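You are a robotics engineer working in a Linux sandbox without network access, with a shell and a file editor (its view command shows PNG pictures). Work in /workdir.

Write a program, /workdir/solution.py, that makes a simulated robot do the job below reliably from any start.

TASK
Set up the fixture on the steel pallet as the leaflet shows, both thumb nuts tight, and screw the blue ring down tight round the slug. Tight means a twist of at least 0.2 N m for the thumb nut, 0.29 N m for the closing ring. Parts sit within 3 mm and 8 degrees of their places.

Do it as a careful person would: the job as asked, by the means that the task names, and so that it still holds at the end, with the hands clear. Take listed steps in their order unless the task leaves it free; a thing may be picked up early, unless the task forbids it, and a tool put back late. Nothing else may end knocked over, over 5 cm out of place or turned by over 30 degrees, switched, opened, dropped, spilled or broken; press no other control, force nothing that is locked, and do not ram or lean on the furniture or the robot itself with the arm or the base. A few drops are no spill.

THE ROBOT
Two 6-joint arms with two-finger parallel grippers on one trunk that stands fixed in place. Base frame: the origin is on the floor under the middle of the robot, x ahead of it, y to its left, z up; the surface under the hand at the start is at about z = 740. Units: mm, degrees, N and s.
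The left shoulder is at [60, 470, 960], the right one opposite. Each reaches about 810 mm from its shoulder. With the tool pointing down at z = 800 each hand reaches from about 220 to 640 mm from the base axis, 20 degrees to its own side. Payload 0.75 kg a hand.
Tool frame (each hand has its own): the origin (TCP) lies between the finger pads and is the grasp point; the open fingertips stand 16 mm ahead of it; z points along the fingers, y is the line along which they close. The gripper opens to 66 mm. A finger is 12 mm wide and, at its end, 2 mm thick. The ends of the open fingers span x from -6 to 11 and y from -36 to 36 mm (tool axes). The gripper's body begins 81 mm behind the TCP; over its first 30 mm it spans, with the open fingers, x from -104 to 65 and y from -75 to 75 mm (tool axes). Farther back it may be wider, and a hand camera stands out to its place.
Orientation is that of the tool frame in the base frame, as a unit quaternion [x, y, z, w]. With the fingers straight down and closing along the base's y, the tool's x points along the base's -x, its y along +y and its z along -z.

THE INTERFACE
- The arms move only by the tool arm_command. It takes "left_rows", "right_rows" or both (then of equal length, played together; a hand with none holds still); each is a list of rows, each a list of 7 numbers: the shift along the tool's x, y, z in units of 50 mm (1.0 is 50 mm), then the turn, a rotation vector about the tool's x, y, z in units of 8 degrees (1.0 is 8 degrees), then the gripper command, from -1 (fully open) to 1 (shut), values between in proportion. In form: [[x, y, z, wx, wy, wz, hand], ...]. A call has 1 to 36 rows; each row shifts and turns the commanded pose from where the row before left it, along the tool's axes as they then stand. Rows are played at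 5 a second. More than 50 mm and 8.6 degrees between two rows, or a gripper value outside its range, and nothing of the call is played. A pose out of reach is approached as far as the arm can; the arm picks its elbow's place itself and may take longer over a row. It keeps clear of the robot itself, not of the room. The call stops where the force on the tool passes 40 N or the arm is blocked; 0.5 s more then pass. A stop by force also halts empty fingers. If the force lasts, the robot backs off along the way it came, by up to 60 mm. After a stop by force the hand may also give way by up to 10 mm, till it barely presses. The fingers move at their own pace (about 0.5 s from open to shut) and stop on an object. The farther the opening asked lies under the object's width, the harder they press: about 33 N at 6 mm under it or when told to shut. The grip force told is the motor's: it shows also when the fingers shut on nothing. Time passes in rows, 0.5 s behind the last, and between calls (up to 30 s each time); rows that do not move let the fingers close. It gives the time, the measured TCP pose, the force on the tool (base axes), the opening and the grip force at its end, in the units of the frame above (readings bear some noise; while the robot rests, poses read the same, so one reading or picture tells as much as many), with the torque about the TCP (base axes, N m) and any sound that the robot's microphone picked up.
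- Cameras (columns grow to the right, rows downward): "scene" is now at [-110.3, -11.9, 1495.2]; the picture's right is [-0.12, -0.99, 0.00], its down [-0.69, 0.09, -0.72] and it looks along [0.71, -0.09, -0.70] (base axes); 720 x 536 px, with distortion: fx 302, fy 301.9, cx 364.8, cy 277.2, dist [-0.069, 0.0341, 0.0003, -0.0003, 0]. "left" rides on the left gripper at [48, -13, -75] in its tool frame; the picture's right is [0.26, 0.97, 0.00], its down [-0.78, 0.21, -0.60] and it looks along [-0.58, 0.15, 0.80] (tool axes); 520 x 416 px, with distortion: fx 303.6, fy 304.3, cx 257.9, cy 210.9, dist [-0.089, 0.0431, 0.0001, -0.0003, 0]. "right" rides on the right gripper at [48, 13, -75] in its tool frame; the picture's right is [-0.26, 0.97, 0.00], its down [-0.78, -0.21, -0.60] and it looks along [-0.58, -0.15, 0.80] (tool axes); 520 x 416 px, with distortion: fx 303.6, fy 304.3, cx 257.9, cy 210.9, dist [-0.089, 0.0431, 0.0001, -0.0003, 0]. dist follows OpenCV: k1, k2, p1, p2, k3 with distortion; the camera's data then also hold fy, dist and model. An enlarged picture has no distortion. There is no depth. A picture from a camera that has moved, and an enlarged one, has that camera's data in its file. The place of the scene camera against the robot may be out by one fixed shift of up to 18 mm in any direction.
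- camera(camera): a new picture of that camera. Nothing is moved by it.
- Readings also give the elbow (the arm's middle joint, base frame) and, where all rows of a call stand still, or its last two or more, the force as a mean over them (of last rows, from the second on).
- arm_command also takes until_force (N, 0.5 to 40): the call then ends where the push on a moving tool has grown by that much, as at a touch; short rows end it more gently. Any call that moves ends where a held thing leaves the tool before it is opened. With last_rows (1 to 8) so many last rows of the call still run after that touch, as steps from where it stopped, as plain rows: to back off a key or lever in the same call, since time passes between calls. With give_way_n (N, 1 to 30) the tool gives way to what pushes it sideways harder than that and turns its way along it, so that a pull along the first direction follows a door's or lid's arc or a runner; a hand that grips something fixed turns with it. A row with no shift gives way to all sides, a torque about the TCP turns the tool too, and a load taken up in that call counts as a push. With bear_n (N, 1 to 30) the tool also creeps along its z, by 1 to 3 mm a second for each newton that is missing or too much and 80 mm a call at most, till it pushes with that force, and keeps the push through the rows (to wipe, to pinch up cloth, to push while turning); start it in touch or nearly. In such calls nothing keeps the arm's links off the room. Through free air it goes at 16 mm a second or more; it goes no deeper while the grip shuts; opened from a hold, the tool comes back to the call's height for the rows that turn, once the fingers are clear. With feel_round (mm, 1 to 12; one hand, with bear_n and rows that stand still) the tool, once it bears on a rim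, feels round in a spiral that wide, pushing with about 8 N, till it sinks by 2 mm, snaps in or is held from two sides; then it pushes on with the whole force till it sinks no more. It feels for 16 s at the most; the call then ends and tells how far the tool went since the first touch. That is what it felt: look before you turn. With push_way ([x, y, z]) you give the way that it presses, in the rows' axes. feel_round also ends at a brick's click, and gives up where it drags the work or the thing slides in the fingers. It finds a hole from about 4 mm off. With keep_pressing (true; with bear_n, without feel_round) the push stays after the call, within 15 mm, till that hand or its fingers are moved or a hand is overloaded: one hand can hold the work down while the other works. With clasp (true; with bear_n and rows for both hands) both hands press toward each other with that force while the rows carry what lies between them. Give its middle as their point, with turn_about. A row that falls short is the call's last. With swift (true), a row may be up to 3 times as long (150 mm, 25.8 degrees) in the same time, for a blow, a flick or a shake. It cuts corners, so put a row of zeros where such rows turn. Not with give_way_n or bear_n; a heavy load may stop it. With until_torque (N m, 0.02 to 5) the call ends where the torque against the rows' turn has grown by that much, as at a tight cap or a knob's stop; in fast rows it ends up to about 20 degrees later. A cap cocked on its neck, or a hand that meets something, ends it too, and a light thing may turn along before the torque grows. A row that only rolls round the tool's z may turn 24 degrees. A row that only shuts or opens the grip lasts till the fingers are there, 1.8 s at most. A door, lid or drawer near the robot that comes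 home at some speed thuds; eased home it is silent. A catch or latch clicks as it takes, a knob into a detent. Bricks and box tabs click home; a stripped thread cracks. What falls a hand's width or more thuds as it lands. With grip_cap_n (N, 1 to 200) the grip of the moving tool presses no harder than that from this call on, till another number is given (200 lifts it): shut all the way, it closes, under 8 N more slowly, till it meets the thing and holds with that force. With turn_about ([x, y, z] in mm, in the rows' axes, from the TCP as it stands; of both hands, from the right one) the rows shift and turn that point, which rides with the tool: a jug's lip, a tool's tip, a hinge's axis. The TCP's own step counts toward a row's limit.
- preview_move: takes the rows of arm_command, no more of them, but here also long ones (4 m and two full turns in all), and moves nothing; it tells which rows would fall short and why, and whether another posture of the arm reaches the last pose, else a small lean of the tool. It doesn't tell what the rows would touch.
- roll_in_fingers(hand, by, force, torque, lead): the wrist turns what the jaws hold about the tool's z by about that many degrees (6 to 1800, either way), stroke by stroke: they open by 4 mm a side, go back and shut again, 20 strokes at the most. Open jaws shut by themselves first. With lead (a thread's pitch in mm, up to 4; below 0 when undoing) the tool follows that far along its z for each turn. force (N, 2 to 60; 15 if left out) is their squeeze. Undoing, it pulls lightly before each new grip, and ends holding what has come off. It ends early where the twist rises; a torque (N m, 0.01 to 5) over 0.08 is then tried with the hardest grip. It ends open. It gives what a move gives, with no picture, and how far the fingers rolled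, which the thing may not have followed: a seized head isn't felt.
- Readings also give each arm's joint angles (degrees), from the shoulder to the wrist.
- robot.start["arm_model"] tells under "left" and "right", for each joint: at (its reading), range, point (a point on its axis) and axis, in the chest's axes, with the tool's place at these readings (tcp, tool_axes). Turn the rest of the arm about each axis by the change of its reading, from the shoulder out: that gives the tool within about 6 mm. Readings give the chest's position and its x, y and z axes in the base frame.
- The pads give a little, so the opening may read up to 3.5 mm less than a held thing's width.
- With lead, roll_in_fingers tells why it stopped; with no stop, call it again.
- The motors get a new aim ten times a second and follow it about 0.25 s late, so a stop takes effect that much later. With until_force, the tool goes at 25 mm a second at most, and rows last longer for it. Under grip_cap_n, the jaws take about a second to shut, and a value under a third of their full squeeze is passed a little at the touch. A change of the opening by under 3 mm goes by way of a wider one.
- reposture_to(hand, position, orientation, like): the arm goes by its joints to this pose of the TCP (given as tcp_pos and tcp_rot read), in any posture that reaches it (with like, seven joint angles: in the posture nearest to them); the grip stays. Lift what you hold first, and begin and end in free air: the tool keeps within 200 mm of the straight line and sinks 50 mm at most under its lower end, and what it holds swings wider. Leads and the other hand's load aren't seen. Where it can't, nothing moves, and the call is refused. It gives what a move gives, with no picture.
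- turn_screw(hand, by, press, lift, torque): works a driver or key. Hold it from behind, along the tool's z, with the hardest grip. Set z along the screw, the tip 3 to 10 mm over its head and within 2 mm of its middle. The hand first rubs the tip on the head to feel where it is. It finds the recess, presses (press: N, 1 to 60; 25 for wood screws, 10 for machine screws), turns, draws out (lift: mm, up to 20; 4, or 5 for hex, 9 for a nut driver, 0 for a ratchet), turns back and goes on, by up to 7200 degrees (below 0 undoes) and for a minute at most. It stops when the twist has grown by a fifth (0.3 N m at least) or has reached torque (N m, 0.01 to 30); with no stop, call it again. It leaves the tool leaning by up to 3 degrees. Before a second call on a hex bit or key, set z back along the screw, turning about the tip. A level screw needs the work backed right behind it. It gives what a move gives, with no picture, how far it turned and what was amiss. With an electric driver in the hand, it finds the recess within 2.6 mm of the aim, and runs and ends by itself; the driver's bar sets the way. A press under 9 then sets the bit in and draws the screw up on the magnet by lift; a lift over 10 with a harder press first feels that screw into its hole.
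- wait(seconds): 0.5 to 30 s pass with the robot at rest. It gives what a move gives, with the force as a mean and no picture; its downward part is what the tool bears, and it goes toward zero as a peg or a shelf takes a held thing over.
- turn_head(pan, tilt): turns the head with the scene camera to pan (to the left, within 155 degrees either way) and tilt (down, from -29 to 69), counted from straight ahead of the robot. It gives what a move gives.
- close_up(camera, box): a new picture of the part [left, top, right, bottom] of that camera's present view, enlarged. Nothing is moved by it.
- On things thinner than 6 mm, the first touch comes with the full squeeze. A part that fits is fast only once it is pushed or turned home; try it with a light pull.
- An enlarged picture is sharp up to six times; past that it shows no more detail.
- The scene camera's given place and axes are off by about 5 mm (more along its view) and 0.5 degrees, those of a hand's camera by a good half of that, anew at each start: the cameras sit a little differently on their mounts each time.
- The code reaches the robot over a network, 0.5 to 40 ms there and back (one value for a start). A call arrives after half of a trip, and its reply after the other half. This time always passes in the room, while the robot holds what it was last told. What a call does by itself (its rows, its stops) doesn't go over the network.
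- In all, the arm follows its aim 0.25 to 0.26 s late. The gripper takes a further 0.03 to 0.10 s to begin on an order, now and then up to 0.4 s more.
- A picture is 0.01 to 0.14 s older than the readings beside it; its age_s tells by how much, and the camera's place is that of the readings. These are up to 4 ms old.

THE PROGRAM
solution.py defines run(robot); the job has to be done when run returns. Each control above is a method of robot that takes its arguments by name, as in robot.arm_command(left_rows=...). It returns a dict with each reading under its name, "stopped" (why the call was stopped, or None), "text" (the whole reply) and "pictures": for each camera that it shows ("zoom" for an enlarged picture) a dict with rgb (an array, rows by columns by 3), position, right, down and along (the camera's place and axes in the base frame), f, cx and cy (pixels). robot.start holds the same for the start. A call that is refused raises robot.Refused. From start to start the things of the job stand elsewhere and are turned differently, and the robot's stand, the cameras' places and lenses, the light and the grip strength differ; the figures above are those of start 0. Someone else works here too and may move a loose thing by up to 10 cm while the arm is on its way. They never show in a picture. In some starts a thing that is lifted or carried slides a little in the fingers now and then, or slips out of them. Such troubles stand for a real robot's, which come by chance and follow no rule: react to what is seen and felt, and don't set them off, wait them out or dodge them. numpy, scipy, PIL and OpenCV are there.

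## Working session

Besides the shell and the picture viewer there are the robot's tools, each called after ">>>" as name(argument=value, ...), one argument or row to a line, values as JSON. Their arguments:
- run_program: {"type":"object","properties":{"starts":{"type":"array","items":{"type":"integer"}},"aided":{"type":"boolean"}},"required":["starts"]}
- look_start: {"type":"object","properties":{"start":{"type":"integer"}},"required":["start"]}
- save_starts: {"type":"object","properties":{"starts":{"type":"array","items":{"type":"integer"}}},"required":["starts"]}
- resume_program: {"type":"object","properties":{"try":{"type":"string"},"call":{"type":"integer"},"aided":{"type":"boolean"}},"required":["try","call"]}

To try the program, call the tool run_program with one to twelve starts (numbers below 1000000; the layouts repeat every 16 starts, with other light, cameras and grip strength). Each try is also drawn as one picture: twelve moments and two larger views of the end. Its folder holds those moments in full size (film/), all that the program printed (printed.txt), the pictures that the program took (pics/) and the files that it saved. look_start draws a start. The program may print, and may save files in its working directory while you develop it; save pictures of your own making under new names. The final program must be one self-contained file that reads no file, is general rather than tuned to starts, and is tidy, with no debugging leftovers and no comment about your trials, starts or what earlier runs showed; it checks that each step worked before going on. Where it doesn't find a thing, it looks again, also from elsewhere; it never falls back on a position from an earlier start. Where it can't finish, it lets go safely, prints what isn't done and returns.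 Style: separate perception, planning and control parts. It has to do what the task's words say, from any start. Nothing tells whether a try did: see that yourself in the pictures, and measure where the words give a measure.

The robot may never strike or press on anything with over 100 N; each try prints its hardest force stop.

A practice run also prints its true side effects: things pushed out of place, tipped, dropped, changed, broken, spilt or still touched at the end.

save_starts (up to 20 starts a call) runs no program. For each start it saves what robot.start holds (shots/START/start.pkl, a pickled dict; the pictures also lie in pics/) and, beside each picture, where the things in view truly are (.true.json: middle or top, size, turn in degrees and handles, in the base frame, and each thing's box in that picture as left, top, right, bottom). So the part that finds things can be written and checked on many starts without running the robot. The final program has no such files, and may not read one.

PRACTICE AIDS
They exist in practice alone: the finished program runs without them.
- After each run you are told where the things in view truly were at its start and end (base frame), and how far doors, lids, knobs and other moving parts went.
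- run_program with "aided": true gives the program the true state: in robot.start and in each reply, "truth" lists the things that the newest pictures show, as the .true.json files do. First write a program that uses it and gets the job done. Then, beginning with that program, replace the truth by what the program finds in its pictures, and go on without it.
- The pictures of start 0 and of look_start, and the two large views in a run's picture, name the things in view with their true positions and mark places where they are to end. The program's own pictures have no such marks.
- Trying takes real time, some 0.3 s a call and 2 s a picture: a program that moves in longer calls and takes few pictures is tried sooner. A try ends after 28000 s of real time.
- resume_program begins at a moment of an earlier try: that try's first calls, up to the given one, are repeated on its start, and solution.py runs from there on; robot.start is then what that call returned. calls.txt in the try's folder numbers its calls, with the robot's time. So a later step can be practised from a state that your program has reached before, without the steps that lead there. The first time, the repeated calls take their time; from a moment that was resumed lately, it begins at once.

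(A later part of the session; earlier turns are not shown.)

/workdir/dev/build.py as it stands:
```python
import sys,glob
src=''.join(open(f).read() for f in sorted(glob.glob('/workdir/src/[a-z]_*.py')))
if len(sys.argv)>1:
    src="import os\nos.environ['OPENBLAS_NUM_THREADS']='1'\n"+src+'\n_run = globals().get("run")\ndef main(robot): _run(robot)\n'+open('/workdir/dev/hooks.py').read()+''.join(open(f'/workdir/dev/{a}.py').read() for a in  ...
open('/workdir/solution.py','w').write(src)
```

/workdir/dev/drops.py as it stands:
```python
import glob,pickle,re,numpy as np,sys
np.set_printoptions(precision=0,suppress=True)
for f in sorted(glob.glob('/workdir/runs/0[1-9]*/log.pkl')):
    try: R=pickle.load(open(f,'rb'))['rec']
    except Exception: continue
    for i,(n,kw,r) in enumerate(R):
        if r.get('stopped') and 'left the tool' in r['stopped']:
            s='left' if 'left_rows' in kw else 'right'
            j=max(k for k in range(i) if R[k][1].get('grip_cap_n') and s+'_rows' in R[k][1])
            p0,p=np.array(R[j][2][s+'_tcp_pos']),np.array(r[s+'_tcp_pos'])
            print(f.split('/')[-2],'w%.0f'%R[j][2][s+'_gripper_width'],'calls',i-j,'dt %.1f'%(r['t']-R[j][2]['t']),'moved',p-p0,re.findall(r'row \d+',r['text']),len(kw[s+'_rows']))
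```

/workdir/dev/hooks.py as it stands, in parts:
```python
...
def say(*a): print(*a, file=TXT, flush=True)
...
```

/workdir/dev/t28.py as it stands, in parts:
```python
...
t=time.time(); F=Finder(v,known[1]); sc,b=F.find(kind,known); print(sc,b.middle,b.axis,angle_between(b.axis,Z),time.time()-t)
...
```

>>> run_program(
  starts=[52,63,62,49,56,61,57,58],
  aided=true,
)

```text
start 52: the program ran to its end; ended at 1537 s after 942 calls; force stops 0; side effects: none; picture: runs/027_start52/film.png
truly, at the start (base frame, mm): dowel pin middle [412.0, 249.0, 778.0], turned 80.0 degrees; dowel pin middle [333.0, 281.0, 778.0], turned 109.0 degrees; riser plate middle [507.0, 227.0, 765.0], turned -84.0 degrees; chuck body middle [635.0, 161.0, 768.0], turned 94.0 degrees; soft jaw middle [450.0, -85.0, 777.0], turned -90.0 degrees; soft jaw middle [450.0, -160.0, 777.0], turned -90.0 degrees; slim aluminium slug middle [397.0, 165.0, 787.0], turned -135.0 degrees; thumb nut middle [605.0, -49.0, 766.0], turned 146.0 degrees; thumb nut middle [446.0, -240.0, 748.0], turned -163.0 degrees; closing ring middle [529.0, -202.0, 773.0], turned -160.0 degrees; steel pallet middle [450.0, 50.0, 792.0], turned -90.0 degrees; fixture kit board middle [460.0, 50.0, 759.0], turned -90.0 degrees
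truly, at the end (base frame, mm): dowel pin middle [451.0, 88.0, 784.0], turned 11.0 degrees; dowel pin middle [450.0, 12.0, 784.0], turned 54.0 degrees; riser plate middle [450.0, 50.0, 787.0], turned -90.0 degrees; chuck body middle [451.0, 49.0, 812.0], turned 90.0 degrees; soft jaw middle [461.0, 49.0, 825.0], turned -88.0 degrees; soft jaw middle [441.0, 49.0, 825.0], turned 89.0 degrees; slim aluminium slug middle [451.0, 48.0, 835.0], turned -134.0 degrees; thumb nut middle [450.0, 112.0, 814.0], turned 144.0 degrees; thumb nut middle [450.0, -12.0, 814.0], turned -5.0 degrees; white banded end mill middle [559.0, 499.0, 781.0], turned -90.0 degrees; knurled collet nut middle [540.0, 430.0, 752.0], turned 90.0 degrees; yellow collet middle [559.0, 551.0, 760.0], turned -90.0 degrees; yellow banded spot drill middle [607.0, 499.0, 781.0], turned -90.0 degrees; knurled collet nut middle [606.0, 430.0, 752.0], turned 90.0 degrees; blue collet middle [607.0, 551.0, 760.0], turned -90.0 degrees; red banded ball mill middle [655.0, 499.0, 781.0], turned -90.0 degrees
Trying again, because the chuck is not where it was.
Trying again, because the ring slipped out of the fingers.
Trying again, because the ring is nowhere to be seen.
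Trying again, because the ring is nowhere to be seen.
Trying again, because the ring is nowhere to be seen.
Trying again, because the ring is nowhere to be seen.
Trying again, because the ring is nowhere to be seen.
Trying again, because the ring is nowhere to be seen.
Trying again, because the ring is nowhere to be seen.
Trying again, because the ring is nowhere to be seen.
Trying again, because the ring is nowhere to be seen.
Giving up, because the ring is nowhere to be seen.
Not done: the ring is not in place.
real 1804 cpu 294

start 63: the program ran to its end; ended at 1005 s after 672 calls; force stops 0; side effects: none; picture: runs/027_start63/film.png
truly, at the start (base frame, mm): dowel pin middle [328.0, 105.0, 778.0], turned 147.0 degrees; dowel pin middle [543.0, 86.0, 778.0], turned 111.0 degrees; riser plate middle [406.0, 192.0, 765.0], turned 90.0 degrees; chuck body middle [609.0, 257.0, 776.0], turned 105.0 degrees; soft jaw middle [450.0, -135.0, 777.0], turned -90.0 degrees; soft jaw middle [450.0, -210.0, 777.0], turned -90.0 degrees; slim aluminium slug middle [591.0, -157.0, 787.0], turned 148.0 degrees; thumb nut middle [530.0, -183.0, 766.0], turned 45.0 degrees; thumb nut middle [328.0, -152.0, 766.0], turned 10.0 degrees; closing ring middle [583.0, 20.0, 773.0], turned 59.0 degrees; steel pallet middle [450.0, 0.0, 792.0], turned -90.0 degrees; fixture kit board middle [460.0, 0.0, 759.0], turned -90.0 degrees; knurled collet nut middle [540.0, 380.0, 752.0], turned 90.0 degrees; knurled collet nut middle [606.0, 380.0, 752.0], turned 90.0 degrees
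truly, at the end (base frame, mm): dowel pin middle [450.0, 38.0, 784.0], turned 120.0 degrees; dowel pin middle [450.0, -38.0, 784.0], turned 96.0 degrees; riser plate middle [449.0, 0.0, 787.0], turned -90.0 degrees; chuck body middle [450.0, -1.0, 812.0], turned 90.0 degrees; soft jaw middle [461.0, -1.0, 825.0], turned -94.0 degrees; slim aluminium slug middle [451.0, 0.0, 835.0], turned 164.0 degrees; thumb nut middle [450.0, 62.0, 814.0], turned 51.0 degrees; thumb nut middle [449.0, -62.0, 814.0], turned 7.0 degrees; closing ring middle [450.0, -1.0, 833.0], turned 59.0 degrees; white banded end mill middle [559.0, 449.0, 781.0], turned -90.0 degrees; yellow collet middle [559.0, 501.0, 760.0], turned -90.0 degrees; knurled collet nut middle [540.0, 380.0, 752.0], turned 90.0 degrees; yellow banded spot drill middle [607.0, 449.0, 781.0], turned -90.0 degrees; blue collet middle [607.0, 501.0, 760.0], turned -90.0 degrees; knurled collet nut middle [606.0, 380.0, 752.0], turned 90.0 degrees; red banded ball mill middle [655.0, 449.0, 781.0], turned -90.0 degrees
Trying again, because the nut is not where it was.
The fixture is set up, and both nuts and the ring are tight.
real 1095 cpu 145

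start 62: the program ran to its end; ended at 948 s after 622 calls; force stops 0; side effects: none; picture: runs/027_start62/film.png
truly, at the start (base frame, mm): dowel pin middle [470.0, 215.0, 778.0], turned -169.0 degrees; dowel pin middle [511.0, 215.0, 778.0], turned -15.0 degrees; riser plate middle [495.0, 315.0, 765.0], turned -27.0 degrees; chuck body middle [541.0, 16.0, 776.0], turned -97.0 degrees; soft jaw middle [400.0, -85.0, 777.0], turned -90.0 degrees; soft jaw middle [400.0, -160.0, 777.0], turned -90.0 degrees; slim aluminium slug middle [550.0, 171.0, 787.0], turned 94.0 degrees; thumb nut middle [417.0, -262.0, 748.0], turned -85.0 degrees; thumb nut middle [352.0, -160.0, 766.0], turned 86.0 degrees; closing ring middle [528.0, -173.0, 773.0], turned 92.0 degrees; knurled collet nut middle [490.0, 430.0, 752.0], turned 90.0 degrees; white banded end mill middle [509.0, 499.0, 781.0], turned -90.0 degrees; steel pallet middle [400.0, 50.0, 792.0], turned -90.0 degrees; knurled collet nut middle [556.0, 430.0, 752.0], turned 90.0 degrees; yellow banded spot drill middle [557.0, 499.0, 781.0], turned -90.0 degrees; fixture kit board middle [410.0, 50.0, 759.0], turned -90.0 degrees
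truly, at the end (base frame, mm): dowel pin middle [400.0, 12.0, 784.0], turned 128.0 degrees; dowel pin middle [400.0, 88.0, 784.0], turned -79.0 degrees; riser plate middle [400.0, 50.0, 787.0], turned -90.0 degrees; chuck body middle [400.0, 50.0, 812.0], turned -90.0 degrees; slim aluminium slug middle [400.0, 50.0, 835.0], turned 64.0 degrees; thumb nut middle [400.0, 112.0, 814.0], turned 84.0 degrees; thumb nut middle [399.0, -12.0, 814.0], turned 81.0 degrees; closing ring middle [400.0, 50.0, 833.0], turned 89.0 degrees; white banded end mill middle [509.0, 499.0, 781.0], turned -90.0 degrees; knurled collet nut middle [490.0, 430.0, 752.0], turned 90.0 degrees; yellow collet middle [509.0, 551.0, 760.0], turned -90.0 degrees; yellow banded spot drill middle [557.0, 499.0, 781.0], turned -90.0 degrees; blue collet middle [557.0, 551.0, 760.0], turned -90.0 degrees; knurled collet nut middle [556.0, 430.0, 752.0], turned 90.0 degrees; red banded ball mill middle [605.0, 499.0, 781.0], turned -90.0 degrees; red collet middle [605.0, 551.0, 760.0], turned -90.0 degrees
The fixture is set up, and both nuts and the ring are tight.
real 990 cpu 166

start 49: the program ran to its end; ended at 1076 s after 740 calls; force stops 0; side effects: none; picture: runs/027_start49/film.png
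truly, at the start (base frame, mm): dowel pin middle [369.0, -3.0, 778.0], turned -20.0 degrees; dowel pin middle [320.0, -109.0, 778.0], turned -105.0 degrees; riser plate middle [459.0, 202.0, 765.0], turned -99.0 degrees; chuck body middle [554.0, 88.0, 776.0], turned 96.0 degrees; soft jaw middle [450.0, -135.0, 777.0], turned -90.0 degrees; soft jaw middle [450.0, -210.0, 777.0], turned -90.0 degrees; slim aluminium slug middle [276.0, 36.0, 753.0], turned -91.0 degrees; thumb nut middle [327.0, -219.0, 766.0], turned -82.0 degrees; thumb nut middle [489.0, -199.0, 766.0], turned -169.0 degrees; closing ring middle [584.0, -204.0, 773.0], turned 154.0 degrees; steel pallet middle [450.0, 0.0, 792.0], turned -90.0 degrees; fixture kit board middle [460.0, 0.0, 759.0], turned -90.0 degrees
truly, at the end (base frame, mm): dowel pin middle [450.0, 38.0, 784.0], turned -53.0 degrees; dowel pin middle [450.0, -38.0, 784.0], turned -78.0 degrees; riser plate middle [450.0, 1.0, 787.0], turned -90.0 degrees; chuck body middle [451.0, 0.0, 812.0], turned 90.0 degrees; soft jaw middle [461.0, 0.0, 825.0], turned -92.0 degrees; soft jaw middle [441.0, 0.0, 825.0], turned 91.0 degrees; slim aluminium slug middle [451.0, 0.0, 835.0], turned -46.0 degrees; thumb nut middle [449.0, -61.0, 814.0], turned -111.0 degrees; thumb nut middle [450.0, 63.0, 814.0], turned 93.0 degrees; closing ring middle [451.0, 0.0, 833.0], turned 28.0 degrees; white banded end mill middle [559.0, 449.0, 781.0], turned -90.0 degrees; yellow collet middle [559.0, 501.0, 760.0], turned -90.0 degrees; knurled collet nut middle [540.0, 380.0, 752.0], turned 90.0 degrees; yellow banded spot drill middle [607.0, 449.0, 781.0], turned -90.0 degrees; blue collet middle [607.0, 501.0, 760.0], turned -90.0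 degrees; knurled collet nut middle [606.0, 380.0, 752.0], turned 90.0 degrees
Trying again, because the nut is not where it was.
The fixture is set up, and both nuts and the ring are tight.
real 1176 cpu 138

start 56: the program ran to its end; ended at 1127 s after 772 calls; force stops 0; side effects: none; picture: runs/027_start56/film.png
truly, at the start (base frame, mm): dowel pin middle [365.0, -55.0, 778.0], turned -90.0 degrees; dowel pin middle [567.0, -119.0, 778.0], turned -92.0 degrees; riser plate middle [380.0, 180.0, 760.0], turned -180.0 degrees; chuck body middle [619.0, 99.0, 774.0], turned 104.0 degrees; soft jaw middle [450.0, -235.0, 777.0], turned -90.0 degrees; soft jaw middle [450.0, -310.0, 777.0], turned -90.0 degrees; slim aluminium slug middle [263.0, -270.0, 752.0], turned -90.0 degrees; thumb nut middle [434.0, 43.0, 766.0], turned 103.0 degrees; thumb nut middle [532.0, -172.0, 766.0], turned -19.0 degrees; closing ring middle [400.0, -275.0, 773.0], turned 180.0 degrees; steel pallet middle [450.0, -100.0, 792.0], turned -90.0 degrees; fixture kit board middle [460.0, -100.0, 759.0], turned -90.0 degrees; knurled collet nut middle [540.0, 280.0, 752.0], turned 90.0 degrees; knurled collet nut middle [606.0, 280.0, 752.0], turned 90.0 degrees; white banded end mill middle [559.0, 349.0, 781.0], turned -90.0 degrees; yellow banded spot drill middle [607.0, 349.0, 781.0], turned -90.0 degrees
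truly, at the end (base frame, mm): dowel pin middle [450.0, -63.0, 784.0], turned -59.0 degrees; dowel pin middle [450.0, -139.0, 784.0], turned -32.0 degrees; riser plate middle [450.0, -100.0, 787.0], turned -90.0 degrees; chuck body middle [450.0, -100.0, 812.0], turned 90.0 degrees; soft jaw middle [460.0, -100.0, 825.0], turned -90.0 degrees; slim aluminium slug middle [451.0, -101.0, 835.0], turned -77.0 degrees; thumb nut middle [450.0, -38.0, 814.0], turned 99.0 degrees; thumb nut middle [449.0, -162.0, 814.0], turned -35.0 degrees; closing ring middle [450.0, -100.0, 833.0], turned 161.0 degrees; white banded end mill middle [559.0, 349.0, 781.0], turned -90.0 degrees; yellow collet middle [559.0, 401.0, 760.0], turned -90.0 degrees; yellow banded spot drill middle [607.0, 349.0, 781.0], turned -90.0 degrees; blue collet middle [607.0, 401.0, 760.0], turned -90.0 degrees; knurled collet nut middle [540.0, 280.0, 752.0], turned 90.0 degrees; red collet middle [655.0, 401.0, 760.0], turned -90.0 degrees; red banded ball mill middle [655.0, 349.0, 781.0], turned -90.0 degrees
Trying again, because the riser is not where it was.
Trying again, because the riser slipped out of the fingers.
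Trying again, because the chuck is too heavy for the arm there.
Trying again, because a thumb nut does not go in.
Trying again, because the ring slipped out of the fingers.
The fixture is set up, and both nuts and the ring are tight.
real 1206 cpu 218

start 61: the program ran to its end; ended at 579 s after 384 calls; force stops 0; side effects: none; picture: runs/027_start61/film.png
truly, at the start (base frame, mm): dowel pin middle [289.0, 188.0, 778.0], turned -116.0 degrees; dowel pin middle [322.0, 50.0, 778.0], turned 175.0 degrees; riser plate middle [395.0, 235.0, 765.0], turned -90.0 degrees; chuck body middle [510.0, 288.0, 776.0], turned 51.0 degrees; soft jaw middle [400.0, -85.0, 777.0], turned -90.0 degrees; soft jaw middle [400.0, -160.0, 777.0], turned -90.0 degrees; slim aluminium slug middle [475.0, -146.0, 787.0], turned -75.0 degrees; thumb nut middle [573.0, 63.0, 751.0], turned 36.0 degrees; thumb nut middle [536.0, -39.0, 766.0], turned 35.0 degrees; closing ring middle [263.0, -225.0, 765.0], turned 102.0 degrees; steel pallet middle [400.0, 50.0, 792.0], turned -90.0 degrees; fixture kit board middle [410.0, 50.0, 759.0], turned -90.0 degrees
truly, at the end (base frame, mm): dowel pin middle [400.0, 88.0, 784.0], turned -163.0 degrees; dowel pin middle [400.0, 12.0, 784.0], turned 146.0 degrees; riser plate middle [401.0, 50.0, 787.0], turned -90.0 degrees; chuck body middle [401.0, 51.0, 812.0], turned 90.0 degrees; soft jaw middle [400.0, -85.0, 777.0], turned -90.0 degrees; soft jaw middle [400.0, -160.0, 777.0], turned -90.0 degrees; slim aluminium slug middle [475.0, -146.0, 787.0], turned -75.0 degrees; thumb nut middle [573.0, 63.0, 751.0], turned 36.0 degrees; thumb nut middle [400.0, -11.0, 814.0], turned 11.0 degrees; closing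 ring middle [262.0, -225.0, 765.0], turned 103.0 degrees; white banded end mill middle [509.0, 499.0, 781.0], turned -90.0 degrees; knurled collet nut middle [490.0, 430.0, 752.0], turned 90.0 degrees; yellow collet middle [509.0, 551.0, 760.0], turned -90.0 degrees; yellow banded spot drill middle [557.0, 499.0, 781.0], turned -90.0 degrees; knurled collet nut middle [556.0, 430.0, 752.0], turned 90.0 degrees; blue collet middle [557.0, 551.0, 760.0], turned -90.0 degrees
Trying again, because the nut is not where it was.
Trying again, because no hand can take the nut.
Trying again, because the nut is not where it was.
Trying again, because the nut is not where it was.
Trying again, because the nut is not where it was.
Giving up, because the nut is not where it was.
Not done: a thumb nut is not in place; a soft jaw is not in place; a soft jaw is not in place; the slug is not in place; the ring is not in place.
real 710 cpu 175

start 57: the program ran to its end; ended at 971 s after 633 calls; force stops 0; side effects: none; picture: runs/027_start57/film.png
truly, at the start (base frame, mm): dowel pin middle [395.0, 177.0, 778.0], turned 127.0 degrees; dowel pin middle [330.0, 141.0, 778.0], turned -80.0 degrees; riser plate middle [464.0, 268.0, 765.0], turned 139.0 degrees; chuck body middle [588.0, 126.0, 776.0], turned -84.0 degrees; soft jaw middle [450.0, -135.0, 777.0], turned -90.0 degrees; soft jaw middle [450.0, -210.0, 777.0], turned -90.0 degrees; slim aluminium slug middle [290.0, -186.0, 769.0], turned 164.0 degrees; thumb nut middle [347.0, 76.0, 766.0], turned 152.0 degrees; thumb nut middle [356.0, -248.0, 766.0], turned 75.0 degrees; closing ring middle [602.0, -143.0, 773.0], turned -105.0 degrees; steel pallet middle [450.0, 0.0, 792.0],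 turned -90.0 degrees; fixture kit board middle [460.0, 0.0, 759.0], turned -90.0 degrees; knurled collet nut middle [540.0, 380.0, 752.0], turned 90.0 degrees
truly, at the end (base frame, mm): dowel pin middle [451.0, 37.0, 784.0], turned 79.0 degrees; dowel pin middle [450.0, -39.0, 784.0], turned -112.0 degrees; riser plate middle [451.0, -1.0, 787.0], turned 89.0 degrees; chuck body middle [450.0, -1.0, 812.0], turned -91.0 degrees; soft jaw middle [440.0, 0.0, 825.0], turned 86.0 degrees; soft jaw middle [460.0, -1.0, 825.0], turned -91.0 degrees; slim aluminium slug middle [451.0, 0.0, 835.0], turned 164.0 degrees; thumb nut middle [450.0, 62.0, 814.0], turned 129.0 degrees; thumb nut middle [450.0, -62.0, 814.0], turned 66.0 degrees; closing ring middle [450.0, -1.0, 833.0], turned -116.0 degrees; white banded end mill middle [559.0, 449.0, 781.0], turned -90.0 degrees; yellow collet middle [559.0, 501.0, 760.0], turned -90.0 degrees; knurled collet nut middle [540.0, 380.0, 752.0], turned 90.0 degrees; yellow banded spot drill middle [607.0, 449.0, 781.0], turned -90.0 degrees; blue collet middle [607.0, 501.0, 760.0], turned -90.0 degrees; knurled collet nut middle [606.0, 380.0, 752.0], turned 90.0 degrees
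The fixture is set up, and both nuts and the ring are tight.
real 1026 cpu 144

start 58: the program ran to its end; ended at 1019 s after 665 calls; force stops 0; side effects: none; picture: runs/027_start58/film.png
truly, at the start (base frame, mm): dowel pin middle [336.0, 259.0, 778.0], turned 87.0 degrees; dowel pin middle [322.0, 197.0, 778.0], turned -19.0 degrees; riser plate middle [448.0, 212.0, 765.0], turned -96.0 degrees; chuck body middle [548.0, 265.0, 776.0], turned -109.0 degrees; soft jaw middle [450.0, -135.0, 777.0], turned -90.0 degrees; soft jaw middle [450.0, -210.0, 777.0], turned -90.0 degrees; slim aluminium slug middle [314.0, 60.0, 787.0], turned -5.0 degrees; thumb nut middle [346.0, -39.0, 766.0], turned -119.0 degrees; thumb nut middle [638.0, -223.0, 748.0], turned 8.0 degrees; closing ring middle [622.0, -54.0, 768.0], turned 56.0 degrees; steel pallet middle [450.0, 0.0, 792.0], turned -90.0 degrees; fixture kit board middle [460.0, 0.0, 759.0], turned -90.0 degrees
truly, at the end (base frame, mm): dowel pin middle [450.0, -38.0, 784.0], turned 42.0 degrees; dowel pin middle [450.0, 38.0, 784.0], turned -56.0 degrees; riser plate middle [450.0, -1.0, 787.0], turned 90.0 degrees; chuck body middle [450.0, 0.0, 812.0], turned -90.0 degrees; soft jaw middle [460.0, 0.0, 825.0], turned -91.0 degrees; soft jaw middle [440.0, 0.0, 825.0], turned 91.0 degrees; slim aluminium slug middle [450.0, 0.0, 835.0], turned -24.0 degrees; thumb nut middle [449.0, -62.0, 814.0], turned -167.0 degrees; thumb nut middle [450.0, 62.0, 814.0], turned 12.0 degrees; closing ring middle [450.0, 0.0, 833.0], turned 131.0 degrees; white banded end mill middle [559.0, 449.0, 781.0], turned -90.0 degrees; yellow collet middle [559.0, 501.0, 760.0], turned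 -90.0 degrees; knurled collet nut middle [540.0, 380.0, 752.0], turned 90.0 degrees; yellow banded spot drill middle [607.0, 449.0, 781.0], turned -90.0 degrees; blue collet middle [607.0, 501.0, 760.0], turned -90.0 degrees; knurled collet nut middle [606.0, 380.0, 752.0], turned 90.0 degrees
Trying again, because the chuck slipped out of the fingers.
Trying again, because the chuck is not where it was.
The fixture is set up, and both nuts and the ring are tight.
real 1071 cpu 148
```

```bash
cd /workdir; python3 dev/sum.py 027; python3 dev/drops.py | tail -5; echo; sed -n '/CHECKPOINT ring/,$p' runs/027_start52/log.txt | cut -c1-260 | head -24; echo; sed -n '/BORNE/,$p' runs/027_start61/log.txt | cut -c1-240
```

```text
== 027_start49
pin. pin. riser. chuck. nut [the nut is not where it was] nut. (right 0 300.0) T0.25 nut. (left 0 300.0) T0.28 jaw. jaw. slug> slug. ring. (left -15 125.0) T0.48
   tilts []
== 027_start52
pin. pin. riser. chuck> chuck [the chuck is not where it was] chuck. nut. (right -5 125.0) T0.26 nut.. (left 0 305.0) T0.32 jaw> jaw. jaw> jaw. slug. ring THUD [the ring slipped out of the fingers] [the ring is nowhere to be seen] [the ring is nowhere to be seen] [the ring is nowhere to be seen] [the ring is nowhere to be seen] [the ring is nowhere to be seen] [the ring is nowhere to be seen] [the ring is nowhere to be seen] [the ring is nowhere to be seen] [the ring is nowhere to be seen]
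   tilts []
== 027_start56
pin. pin. riser> riser [the riser is not where it was] riser [the riser slipped out of the fingers] riser. chuck> [the chuck is too heavy for the arm there] chuck> chuck. nut. (right 0 305.0) T0.33 nut... [a thumb nut does not go in] nut... (right 0 305.0) T0.29 jaw. jaw. slug> slug. ring [the ring slipped out of the fingers] ring. (right 0 305.0) T0.65
   tilts []
== 027_start57
pin. pin. riser. chuck. nut. (left 0 305.0) T0.30 nut. (right 0 300.0) T0.35 jaw jaw jaw> jaw. jaw> jaw. slug. ring. (left -10 110.0) T0.50
   tilts []
== 027_start58
pin. pin. riser. chuck [the chuck slipped out of the fingers] chuck [the chuck is not where it was] chuck. nut. (right 0 305.0) T0.32 nut. (left 0 300.0) T0.33 jaw. jaw. slug. ring> ring. (left -15 120.0) T0.48
   tilts [('closing r', 18, 821.0)]
== 027_start61
pin. pin. riser. chuck. nut.... (left 0 300.0) T0.35 nut [the nut is not where it was] nut> nut [no hand can take the nut] nut> nut> [the nut is not where it was] nut> [the nut is not where it was] nut> [the nut is not where it was]
   tilts []
== 027_start62
pin. pin. riser. chuck. nut. (right 0 300.0) T0.30 nut> nut> nut. (left 0 300.0) T0.34 jaw> jaw. jaw> jaw. slug. ring. (left 0 300.0) T0.50
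   tilts []
== 027_start63
pin. pin. riser> riser. chuck. nut [the nut is not where it was] nut. (right 0 300.0) T0.32 nut.... (left 0 300.0) T0.36 jaw. jaw... slug. ring. (right -15 135.0) T0.51
   tilts []
025_start37 w57 calls 1 dt 2.7 moved [-11.  -2. 124.] ['row 9'] 11
027_start52 w57 calls 1 dt 3.1 moved [-58. -32.  98.] ['row 10'] 24
027_start56 w55 calls 2 dt 4.3 moved [ 55. -12.  76.] ['row 7'] 12
027_start56 w57 calls 1 dt 3.2 moved [-11.  23.  98.] ['row 12'] 21
027_start58 w46 calls 2 dt 5.5 moved [ -18. -117.   59.] ['row 11'] 22

CHECKPOINT ring 632
PLAN ring right cost 1.31 lean -27 depth 7 seat True [ 515.34 -197.68  773.25] [ 0. -0.  1.] [436.35  54.1  818.  ] [-0. -0.  1.]
   look74 c636 t1029 r d [-0.5  0.4 -1.2  0.   0.1  0. ] q0.81 ring0.88 0.2s
   look75 c639 t1032 r d [-0.  -0.  -0.1  0.   0.  -0. ] q0.91 ring0.94 0.1s
   CALL 642 arm_command {} | t: 1037.9 / right joints allow a turn about the tool's z of: [140.0, -200.0] / heard: thud / stopped in row 10 (right hand): the held thing left the tool; the commanded pose is now the measured one
SETBACK the ring slipped out of the fingers
SURVEY3 c651 4s pallet0.89 holder0.93 missing ['ring']
SURVEY4 c663 5s pallet0.89 holder0.93 missing ['ring']
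   look76 c665 t1063 l d [ 0.2 -0.1 -0.3  0.   0.1  0.1] q0.74 pallet0.90 board0.93 riser0.45 slug0.71 jaw0.32 chuck0.67 jaw0.61 0.5s
   look77 c667 t1068 l d [ 0.4  0.2 -0.1  0.   0.   0.1] q0.81 pallet0.90 board0.83 riser0.90 slug0.74 jaw0.36 pin0.83 chuck0.76 jaw0.49 0.5s
   look78 c669 t1073 l d [-0.7 -0.2  0.3  0.   0.  -0.1] q0.84 pallet0.81 board0.91 riser0.98 chuck0.87 0.3s
   look79 c672 t1083 r d [-0.2 -0.5  1.2 -0.1  0.1 -0.1] q0.80 pallet0.90 board0.91 riser0.63 slug0.74 jaw0.58 chuck0.73 jaw0.58 0.5s
   look80 c674 t1088 r d [ 0.4  0.2  0.2  0.1 -0.  -0. ] q0.93 pallet0.94 board0.97 0.2s
   look81 c676 t1092 r d [ 0.3  0.   0.   0.  -0.   0. ] q0.89 board0.99 0.1s
SETBACK the ring is nowhere to be seen
SURVEY5 c684 4s pallet0.89 holder0.93 missing ['ring']
SURVEY6 c696 4s pallet0.89 holder0.93 missing ['ring']
   look82 c698 t1118 l d [ 0.3  0.2  0.   0.  -0.  -0. ] q0.75 pallet0.88 board0.95 riser0.42 slug0.70 jaw0.36 chuck0.69 jaw0.61 0.5s
   look83 c700 t1123 l d [ 0.4  0.2 -0.2 -0.   0.   0.1] q0.80 pallet0.90 board0.83 riser0.88 slug0.71 jaw0.37 pin0.76 chuck0.74 jaw0.45 0.5s
   look84 c702 t1128 l d [-0.4 -0.4  0.4 -0.  -0.  -0.1] q0.85 pallet0.84 board0.94 riser1.00 chuck0.83 0.3s
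   look85 c705 t1138 r d [-0.5  0.2 -0.2 -0.   0.1  0. ] q0.79 pallet0.87 board0.91 riser0.58 slug0.72 jaw0.59 chuck0.73 jaw0.52 0.7s
   look86 c707 t1143 r d [ 0.3  0.2  0.3  0.1 -0.  -0.1] q0.92 pallet0.93 board0.96 0.2s
   look87 c709 t1147 r d [-0.1  0.  -0.1 -0.   0.   0.1] q0.89 board0.98 0.1s
SETBACK the ring is nowhere to be seen

BORNE a thumb nut 0.35000000000000003
PLAN nut left cost 2.66 lean 35 depth 6.5 seat True [490.23 356.4  753.38] [-0.03  0.89  0.46] [391.96 117.83 806.  ] [-0. -0.  1.]
   look39 c299 t399 l d [-0.6  0.1 -0.4  0.4 -0.1 -0.1] q0.60 nut0.14![-74 288   1]t64/44 0.7s
SETBACK the nut is not where it was
SURVEY2 c307 7s pallet0.93 holder0.95 slug0.70 jaw0.92 jaw0.90 ring0.76 missing ['nut']
SURVEY3 c319 6s pallet0.93 holder0.95 slug0.70 jaw0.92 jaw0.90 ring0.76 nut0.46![-44 293   4]t117/44 missing []
PLAN nut left cost 9.29 lean -90 depth 6.5 seat False [521.05 361.91 755.41] [ 0.03 -0.89 -0.45] [352.15 195.88 771.  ] [ 1.  0. -0.]
   look40 c323 t442 l d [-3.8  2.9  7.1  0.7  0.3  0.2] q0.37 nut0.22![-44 293   4]t116/44 0.6s
PLAN nut left cost 5.25 lean 48 depth 4 seat True [505.39 350.57 760.61] [-0.   -1.   -0.08] [391.98 117.82 806.  ] [-0. -0.  1.]
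   look41 c328 t456 l d [ 2.  -2.1 -6.4 -1.2 -0.3 -0.7] q0.40 nut0.21![-59 282   9]t95/44 0.5s
SETBACK no hand can take the nut
SURVEY4 c337 5s pallet0.93 holder0.95 slug0.70 jaw0.92 jaw0.90 ring0.76 nut0.42![-174  362  -61]t66/0 missing []
PLAN nut left cost 7.62 lean 62 depth 4 seat False [218.17 356.08 753.31] [0.01 0.92 0.4 ] [360.16 195.89 760.74] [-0.34 -0.    0.94]
   look42 c341 t489 l d [ 2.  -0.7  0.1  0.   0.5  0.4] q0.66 nut0.08![-174  362  -61]t67/0 0.5s
PLAN nut left cost 11.18 lean 105 depth 4 seat False [200.86 342.7  779.84] [-0.73  0.68  0.  ] [516.29 268.76 771.  ] [0.5  0.87 0.  ]
   look43 c346 t504 l d [-0.2 -0.3  0.4  0.1  0.3 -0.1] q0.78 nut0.45![-192  349  -35]t90/0 0.4s
SETBACK the nut is not where it was
SURVEY5 c354 5s pallet0.93 holder0.95 slug0.70 jaw0.92 jaw0.90 ring0.76 missing ['nut']
SURVEY6 c366 5s pallet0.93 holder0.95 slug0.70 jaw0.92 jaw0.90 ring0.76 nut0.47![-55 293   4]t118/44 missing []
PLAN nut left cost 9.31 lean -90 depth 6.5 seat False [510.12 361.89 755.46] [ 0.02 -0.89 -0.46] [352.15 195.88 771.  ] [ 1.  0. -0.]
   look44 c370 t543 l d [-2.1  0.5  6.2  0.3  0.2 -0.4] q0.37 nut0.22![-55 293   4]t117/44 0.5s
SETBACK the nut is not where it was
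SURVEY7 c378 5s pallet0.93 holder0.95 slug0.70 jaw0.92 jaw0.90 ring0.76 nut0.42![-174  362  -61]t66/0 missing []
PLAN nut left cost 7.70 lean 62 depth 4 seat False [218.12 356.09 753.32] [0.01 0.92 0.4 ] [360.16 195.89 760.74] [-0.34 -0.    0.94]
   look45 c382 t569 l d [ 3.1 -0.6 -4.   0.2  0.1  0.9] q0.65 nut0.09![-174  362  -62]t66/0 0.6s
SETBACK the nut is not where it was
```

```bash
cd /workdir; python3 - <<'E'
import cv2,numpy as np
a=cv2.imread('runs/027_start61/survey2_raw.jpg'); b=cv2.imread('runs/027_start52/survey4_raw.jpg'); c=cv2.imread('runs/027_start52/survey3_raw.jpg')
f=lambda i: cv2.resize(i,(1400,int(i.shape[0]*1400/i.shape[1])),interpolation=cv2.INTER_AREA)
cv2.imwrite('v/a.png',np.vstack([f(a),f(b)]))
E
ls runs/027_start52/film | head -20; grep -n "nut" runs/027_start49/log.txt | grep -E "PLAN|look|SETB|SURV" | head -8 | cut -c1-250;  grep -n "nut" runs/027_start63/log.txt | grep -E "PLAN|look|SETB|SURV" | head -8| cut -c1-250
```

```text
00_0s.png
01_46s.png
02_95s.png
03_137s.png
04_244s.png
05_341s.png
06_542s.png
07_759s.png
08_939s.png
09_1100s.png
10_1362s.png
11_1537s.png
1:SURVEY1 c18 8s pallet0.94 holder0.98 riser0.95 chuck0.87 ring0.76 slug0.76 jaw0.88 jaw0.85 nut0.76 nut0.77 pin0.84 pin0.70 missing []
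42:PLAN nut right cost 0.10 lean 0 depth 6.5 seat True [ 325.77 -214.3   766.5 ] [0. 0. 1.] [449.23 -57.25 806.  ] [-0. -0.  1.]
43:   look21 c145 t181 r d [-1.6  0.7 -0.2  0.1  0.1 -0.1] q0.60 nut0.18![-42 -73   0]t0/0 1.0s
44:SETBACK the nut is not where it was
45:SURVEY2 c153 3s pallet0.94 holder0.98 slug0.76 jaw0.88 ring0.75 jaw0.85 nut0.78 nut0.77 missing []
46:PLAN nut right cost 0.07 lean 0 depth 6.5 seat True [ 368.06 -141.64  766.5 ] [-0.  0.  1.] [449.11 -57.31 806.  ] [-0. -0.  1.]
47:   look22 c156 t196 r d [ 0.4  0.4  0.4 -0.2  0.   0.1] q0.77 nut0.70 1.4s
48:   look23 c159 t201 r d [-0.4 -0.1 -0.5 -0.  -0.   0. ] q0.78 nut0.76 0.5s
1:SURVEY1 c18 6s pallet0.92 holder0.96 riser0.95 chuck0.85![-3  1 -1]t0/0 ring0.79 slug0.76![ 2  1 -1]t0/0 jaw0.82 jaw0.85 nut0.78 nut0.74 pin0.85 pin0.78 missing []
46:PLAN nut right cost 0.06 lean 0 depth 6.5 seat True [ 318.58 -147.07  766.52] [-0.  0.  1.] [439.2  -55.93 806.  ] [-0.  0.  1.]
47:   look23 c145 t189 r d [-9.8  5.1  1.9 -1.6 -2.   4. ] q0.67 nut0.17![-35  83   0]t0/0 1.5s
48:SETBACK the nut is not where it was
49:SURVEY2 c153 3s pallet0.92 holder0.96 ring0.79 slug0.76![ 2  1 -1]t0/0 nut0.78 jaw0.82 jaw0.86 nut0.78![ 2 -1  0]t0/0 missing []
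50:PLAN nut right cost 0.08 lean 0 depth 6.5 seat True [ 355.82 -231.09  766.5 ] [-0.  0.  1.] [438.94 -55.81 806.  ] [-0.  0.  1.]
51:   look24 c156 t206 r d [ 0.1  1.2 -2.4 -0.1 -0.6 -0. ] q0.74 nut0.73 1.3s
52:   look25 c159 t210 r d [ 0.1 -0.2 -0.   0.1  0.   0. ] q0.75 nut0.83 0.3s
```

View /workdir/v/a.png

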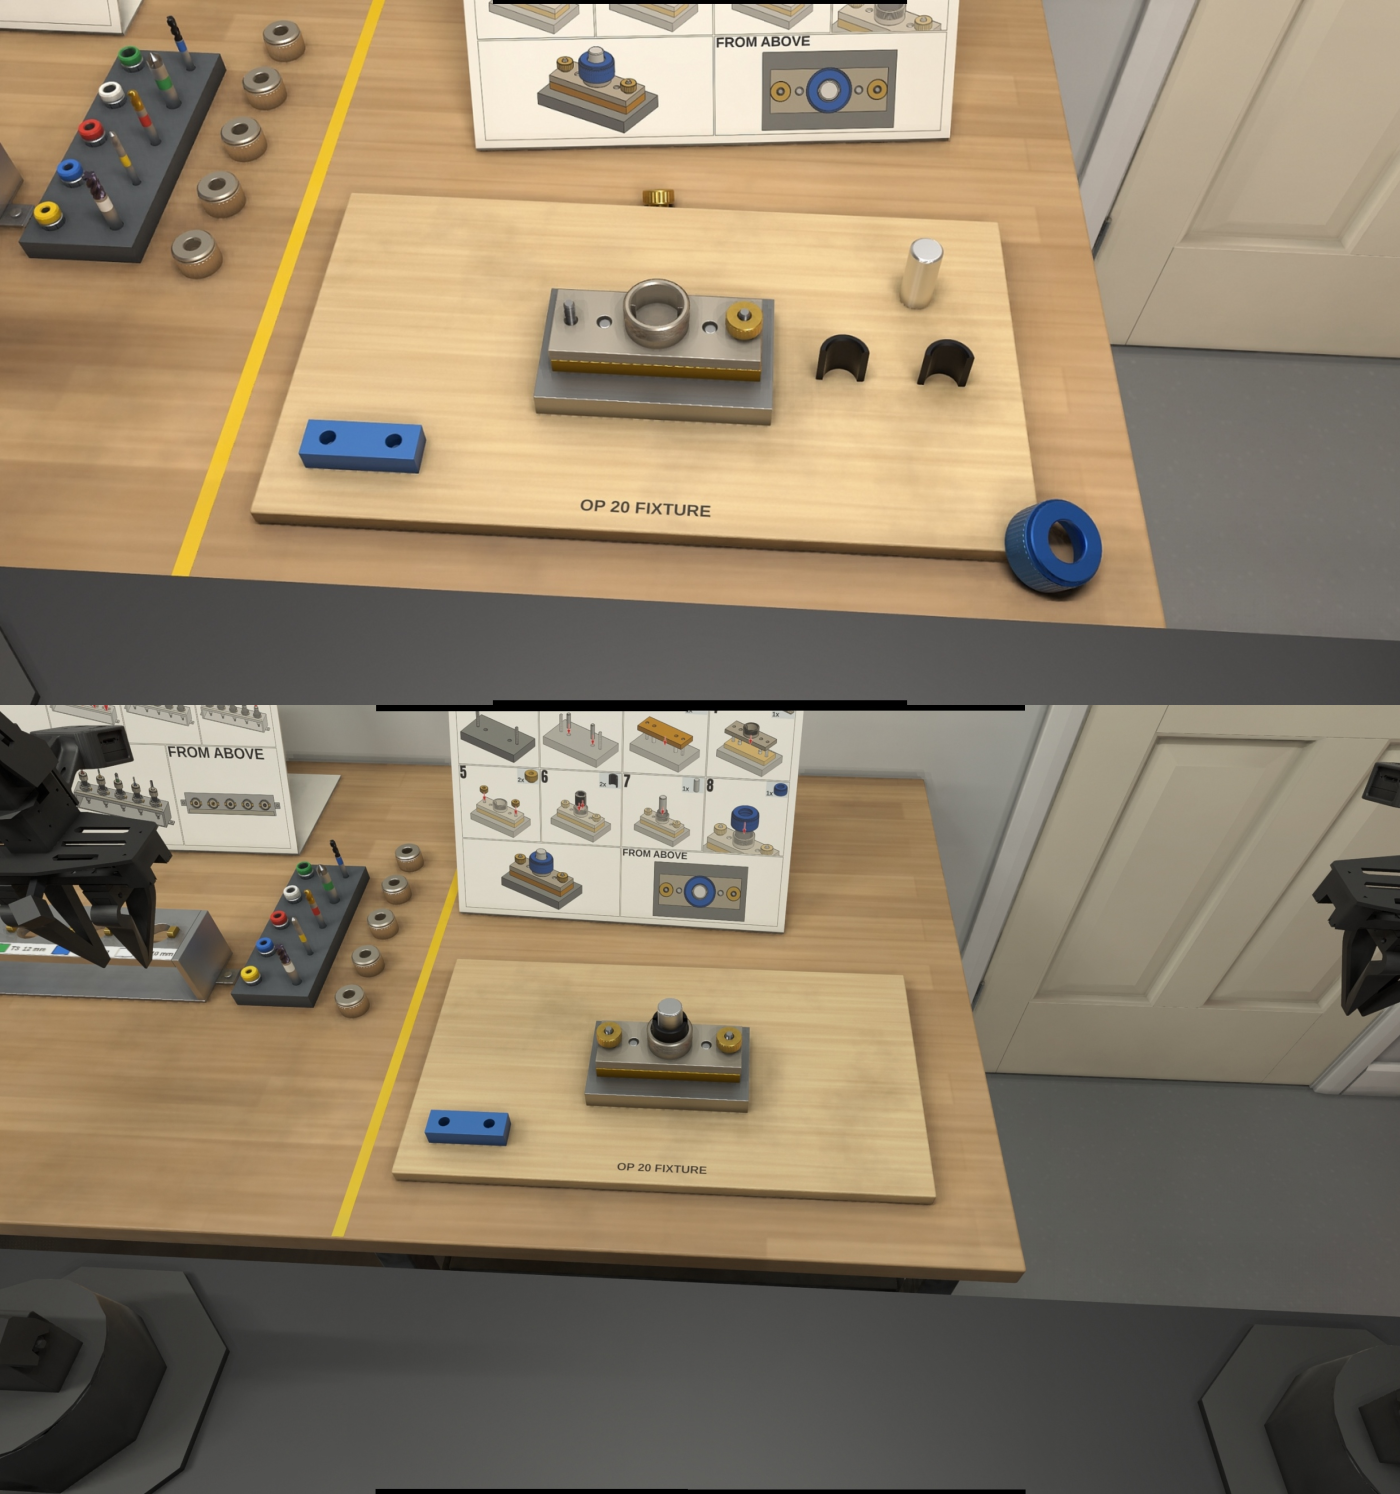

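```bash
cd /workdir; sed -n '638,644p' runs/027_start52/calls.txt | cut -c1-150; cat dev/t28.py; cat > dev/e14.py <<'E'

def main(robot):
    ims = []
    for i in range(10):
        r = robot.camera(camera='scene'); ims.append(r['pictures']['scene']['rgb'][150:400, 200:560, ::-1])
        say(r.get('t'), [(t['centre'], t['tilt']) for t in r.get('truth', []) if 'ring' in t['name']])
        time.sleep(0.25 if i < 6 else 1.0)
    cv2.imwrite('seq.png', np.vstack([np.hstack(ims[:5]), np.hstack(ims[5:])]))
E
python3 dev/build.py e14
```

```text
638 1031.9 s close_up
639 1031.9 s close_up
640 1033.3 s arm_command
641 1034.8 s arm_command
642 1037.9 s arm_command
643 1038.9 s arm_command
644 1041.4 s arm_command
from lib import *
run,n,kind=sys.argv[1],int(sys.argv[2]),sys.argv[3]
v,bs,tr=loadsurvey(run,n); known=[Body(k,p) for k,p,l in bs]
for b,(k,p,l) in zip(known,bs): b.loose=l
if len(sys.argv)>4: known=[b for b in known if not (b.kind==kind and b.loose)]
t=time.time(); F=Finder(v,known[1]); sc,b=F.find(kind,known); print(sc,b.middle,b.axis,angle_between(b.axis,Z),time.time()-t)
print([(t['name'],t['centre'],t['tilt']) for n,t in [(0,t) for t in tr] if kind in t['name']][-2:])
im=draw(v,known+[b]); c=v.project(b.middle)[0].astype(int); cv2.imwrite('/workdir/v/a.png',cv2.resize(im[max(c[1]-170,0):c[1]+170,max(c[0]-250,0):c[0]+250],None,fx=2,fy=2))
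```

>>> resume_program(
  try="027_start52",
  call=642,
  aided=true,
)

```text
start 52: the program ran to its end; ended at 1043 s after 10 calls; force stops 0; side effects: none; picture: runs/028_start52/film.png
truly, at the start (base frame, mm): dowel pin middle [412.0, 249.0, 778.0], turned 80.0 degrees; dowel pin middle [333.0, 281.0, 778.0], turned 109.0 degrees; riser plate middle [507.0, 227.0, 765.0], turned -84.0 degrees; chuck body middle [635.0, 161.0, 768.0], turned 94.0 degrees; soft jaw middle [450.0, -85.0, 777.0], turned -90.0 degrees; soft jaw middle [450.0, -160.0, 777.0], turned -90.0 degrees; slim aluminium slug middle [397.0, 165.0, 787.0], turned -135.0 degrees; thumb nut middle [605.0, -49.0, 766.0], turned 146.0 degrees; thumb nut middle [446.0, -240.0, 748.0], turned -163.0 degrees; closing ring middle [529.0, -202.0, 773.0], turned -160.0 degrees; steel pallet middle [450.0, 50.0, 792.0], turned -90.0 degrees; fixture kit board middle [460.0, 50.0, 759.0], turned -90.0 degrees
truly, at the end (base frame, mm): dowel pin middle [451.0, 88.0, 784.0], turned 11.0 degrees; dowel pin middle [450.0, 12.0, 784.0], turned 54.0 degrees; riser plate middle [450.0, 50.0, 787.0], turned -90.0 degrees; chuck body middle [451.0, 49.0, 812.0], turned 90.0 degrees; soft jaw middle [461.0, 49.0, 825.0], turned -88.0 degrees; soft jaw middle [441.0, 49.0, 825.0], turned 89.0 degrees; slim aluminium slug middle [451.0, 48.0, 835.0], turned -134.0 degrees; thumb nut middle [450.0, 112.0, 814.0], turned 144.0 degrees; thumb nut middle [450.0, -12.0, 814.0], turned -5.0 degrees; steel pallet middle [450.0, 50.0, 792.0], turned -90.0 degrees; fixture kit board middle [460.0, 50.0, 759.0], turned -90.0 degrees; white banded end mill middle [559.0, 499.0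, 781.0], turned -90.0 degrees; knurled collet nut middle [540.0, 430.0, 752.0], turned 90.0 degrees; yellow collet middle [559.0, 551.0, 760.0], turned -90.0 degrees; yellow banded spot drill middle [607.0, 499.0, 781.0], turned -90.0 degrees; knurled collet nut middle [606.0, 430.0, 752.0], turned 90.0 degrees
real 1376 cpu 2
```

```bash
cd /workdir; cat runs/028_start52/log.txt
```

```text
   CALL 1 camera {'camera': 'scene'} | taken
None [([492.0, -59.0, 110.0], 175)]
   CALL 2 camera {'camera': 'scene'} | taken
None [([492.0, -58.0, 108.0], 180)]
   CALL 3 camera {'camera': 'scene'} | taken
None [([492.0, -58.0, 108.0], 180)]
   CALL 4 camera {'camera': 'scene'} | taken
None [([492.0, -58.0, 108.0], 180)]
   CALL 5 camera {'camera': 'scene'} | taken
None [([492.0, -58.0, 108.0], 180)]
   CALL 6 camera {'camera': 'scene'} | taken
None [([492.0, -58.0, 108.0], 180)]
   CALL 7 camera {'camera': 'scene'} | taken
None [([492.0, -58.0, 108.0], 180)]
   CALL 8 camera {'camera': 'scene'} | taken
None [([492.0, -58.0, 108.0], 180)]
   CALL 9 camera {'camera': 'scene'} | taken
None [([492.0, -58.0, 108.0], 180)]
   CALL 10 camera {'camera': 'scene'} | taken
None [([492.0, -58.0, 108.0], 180)]
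```

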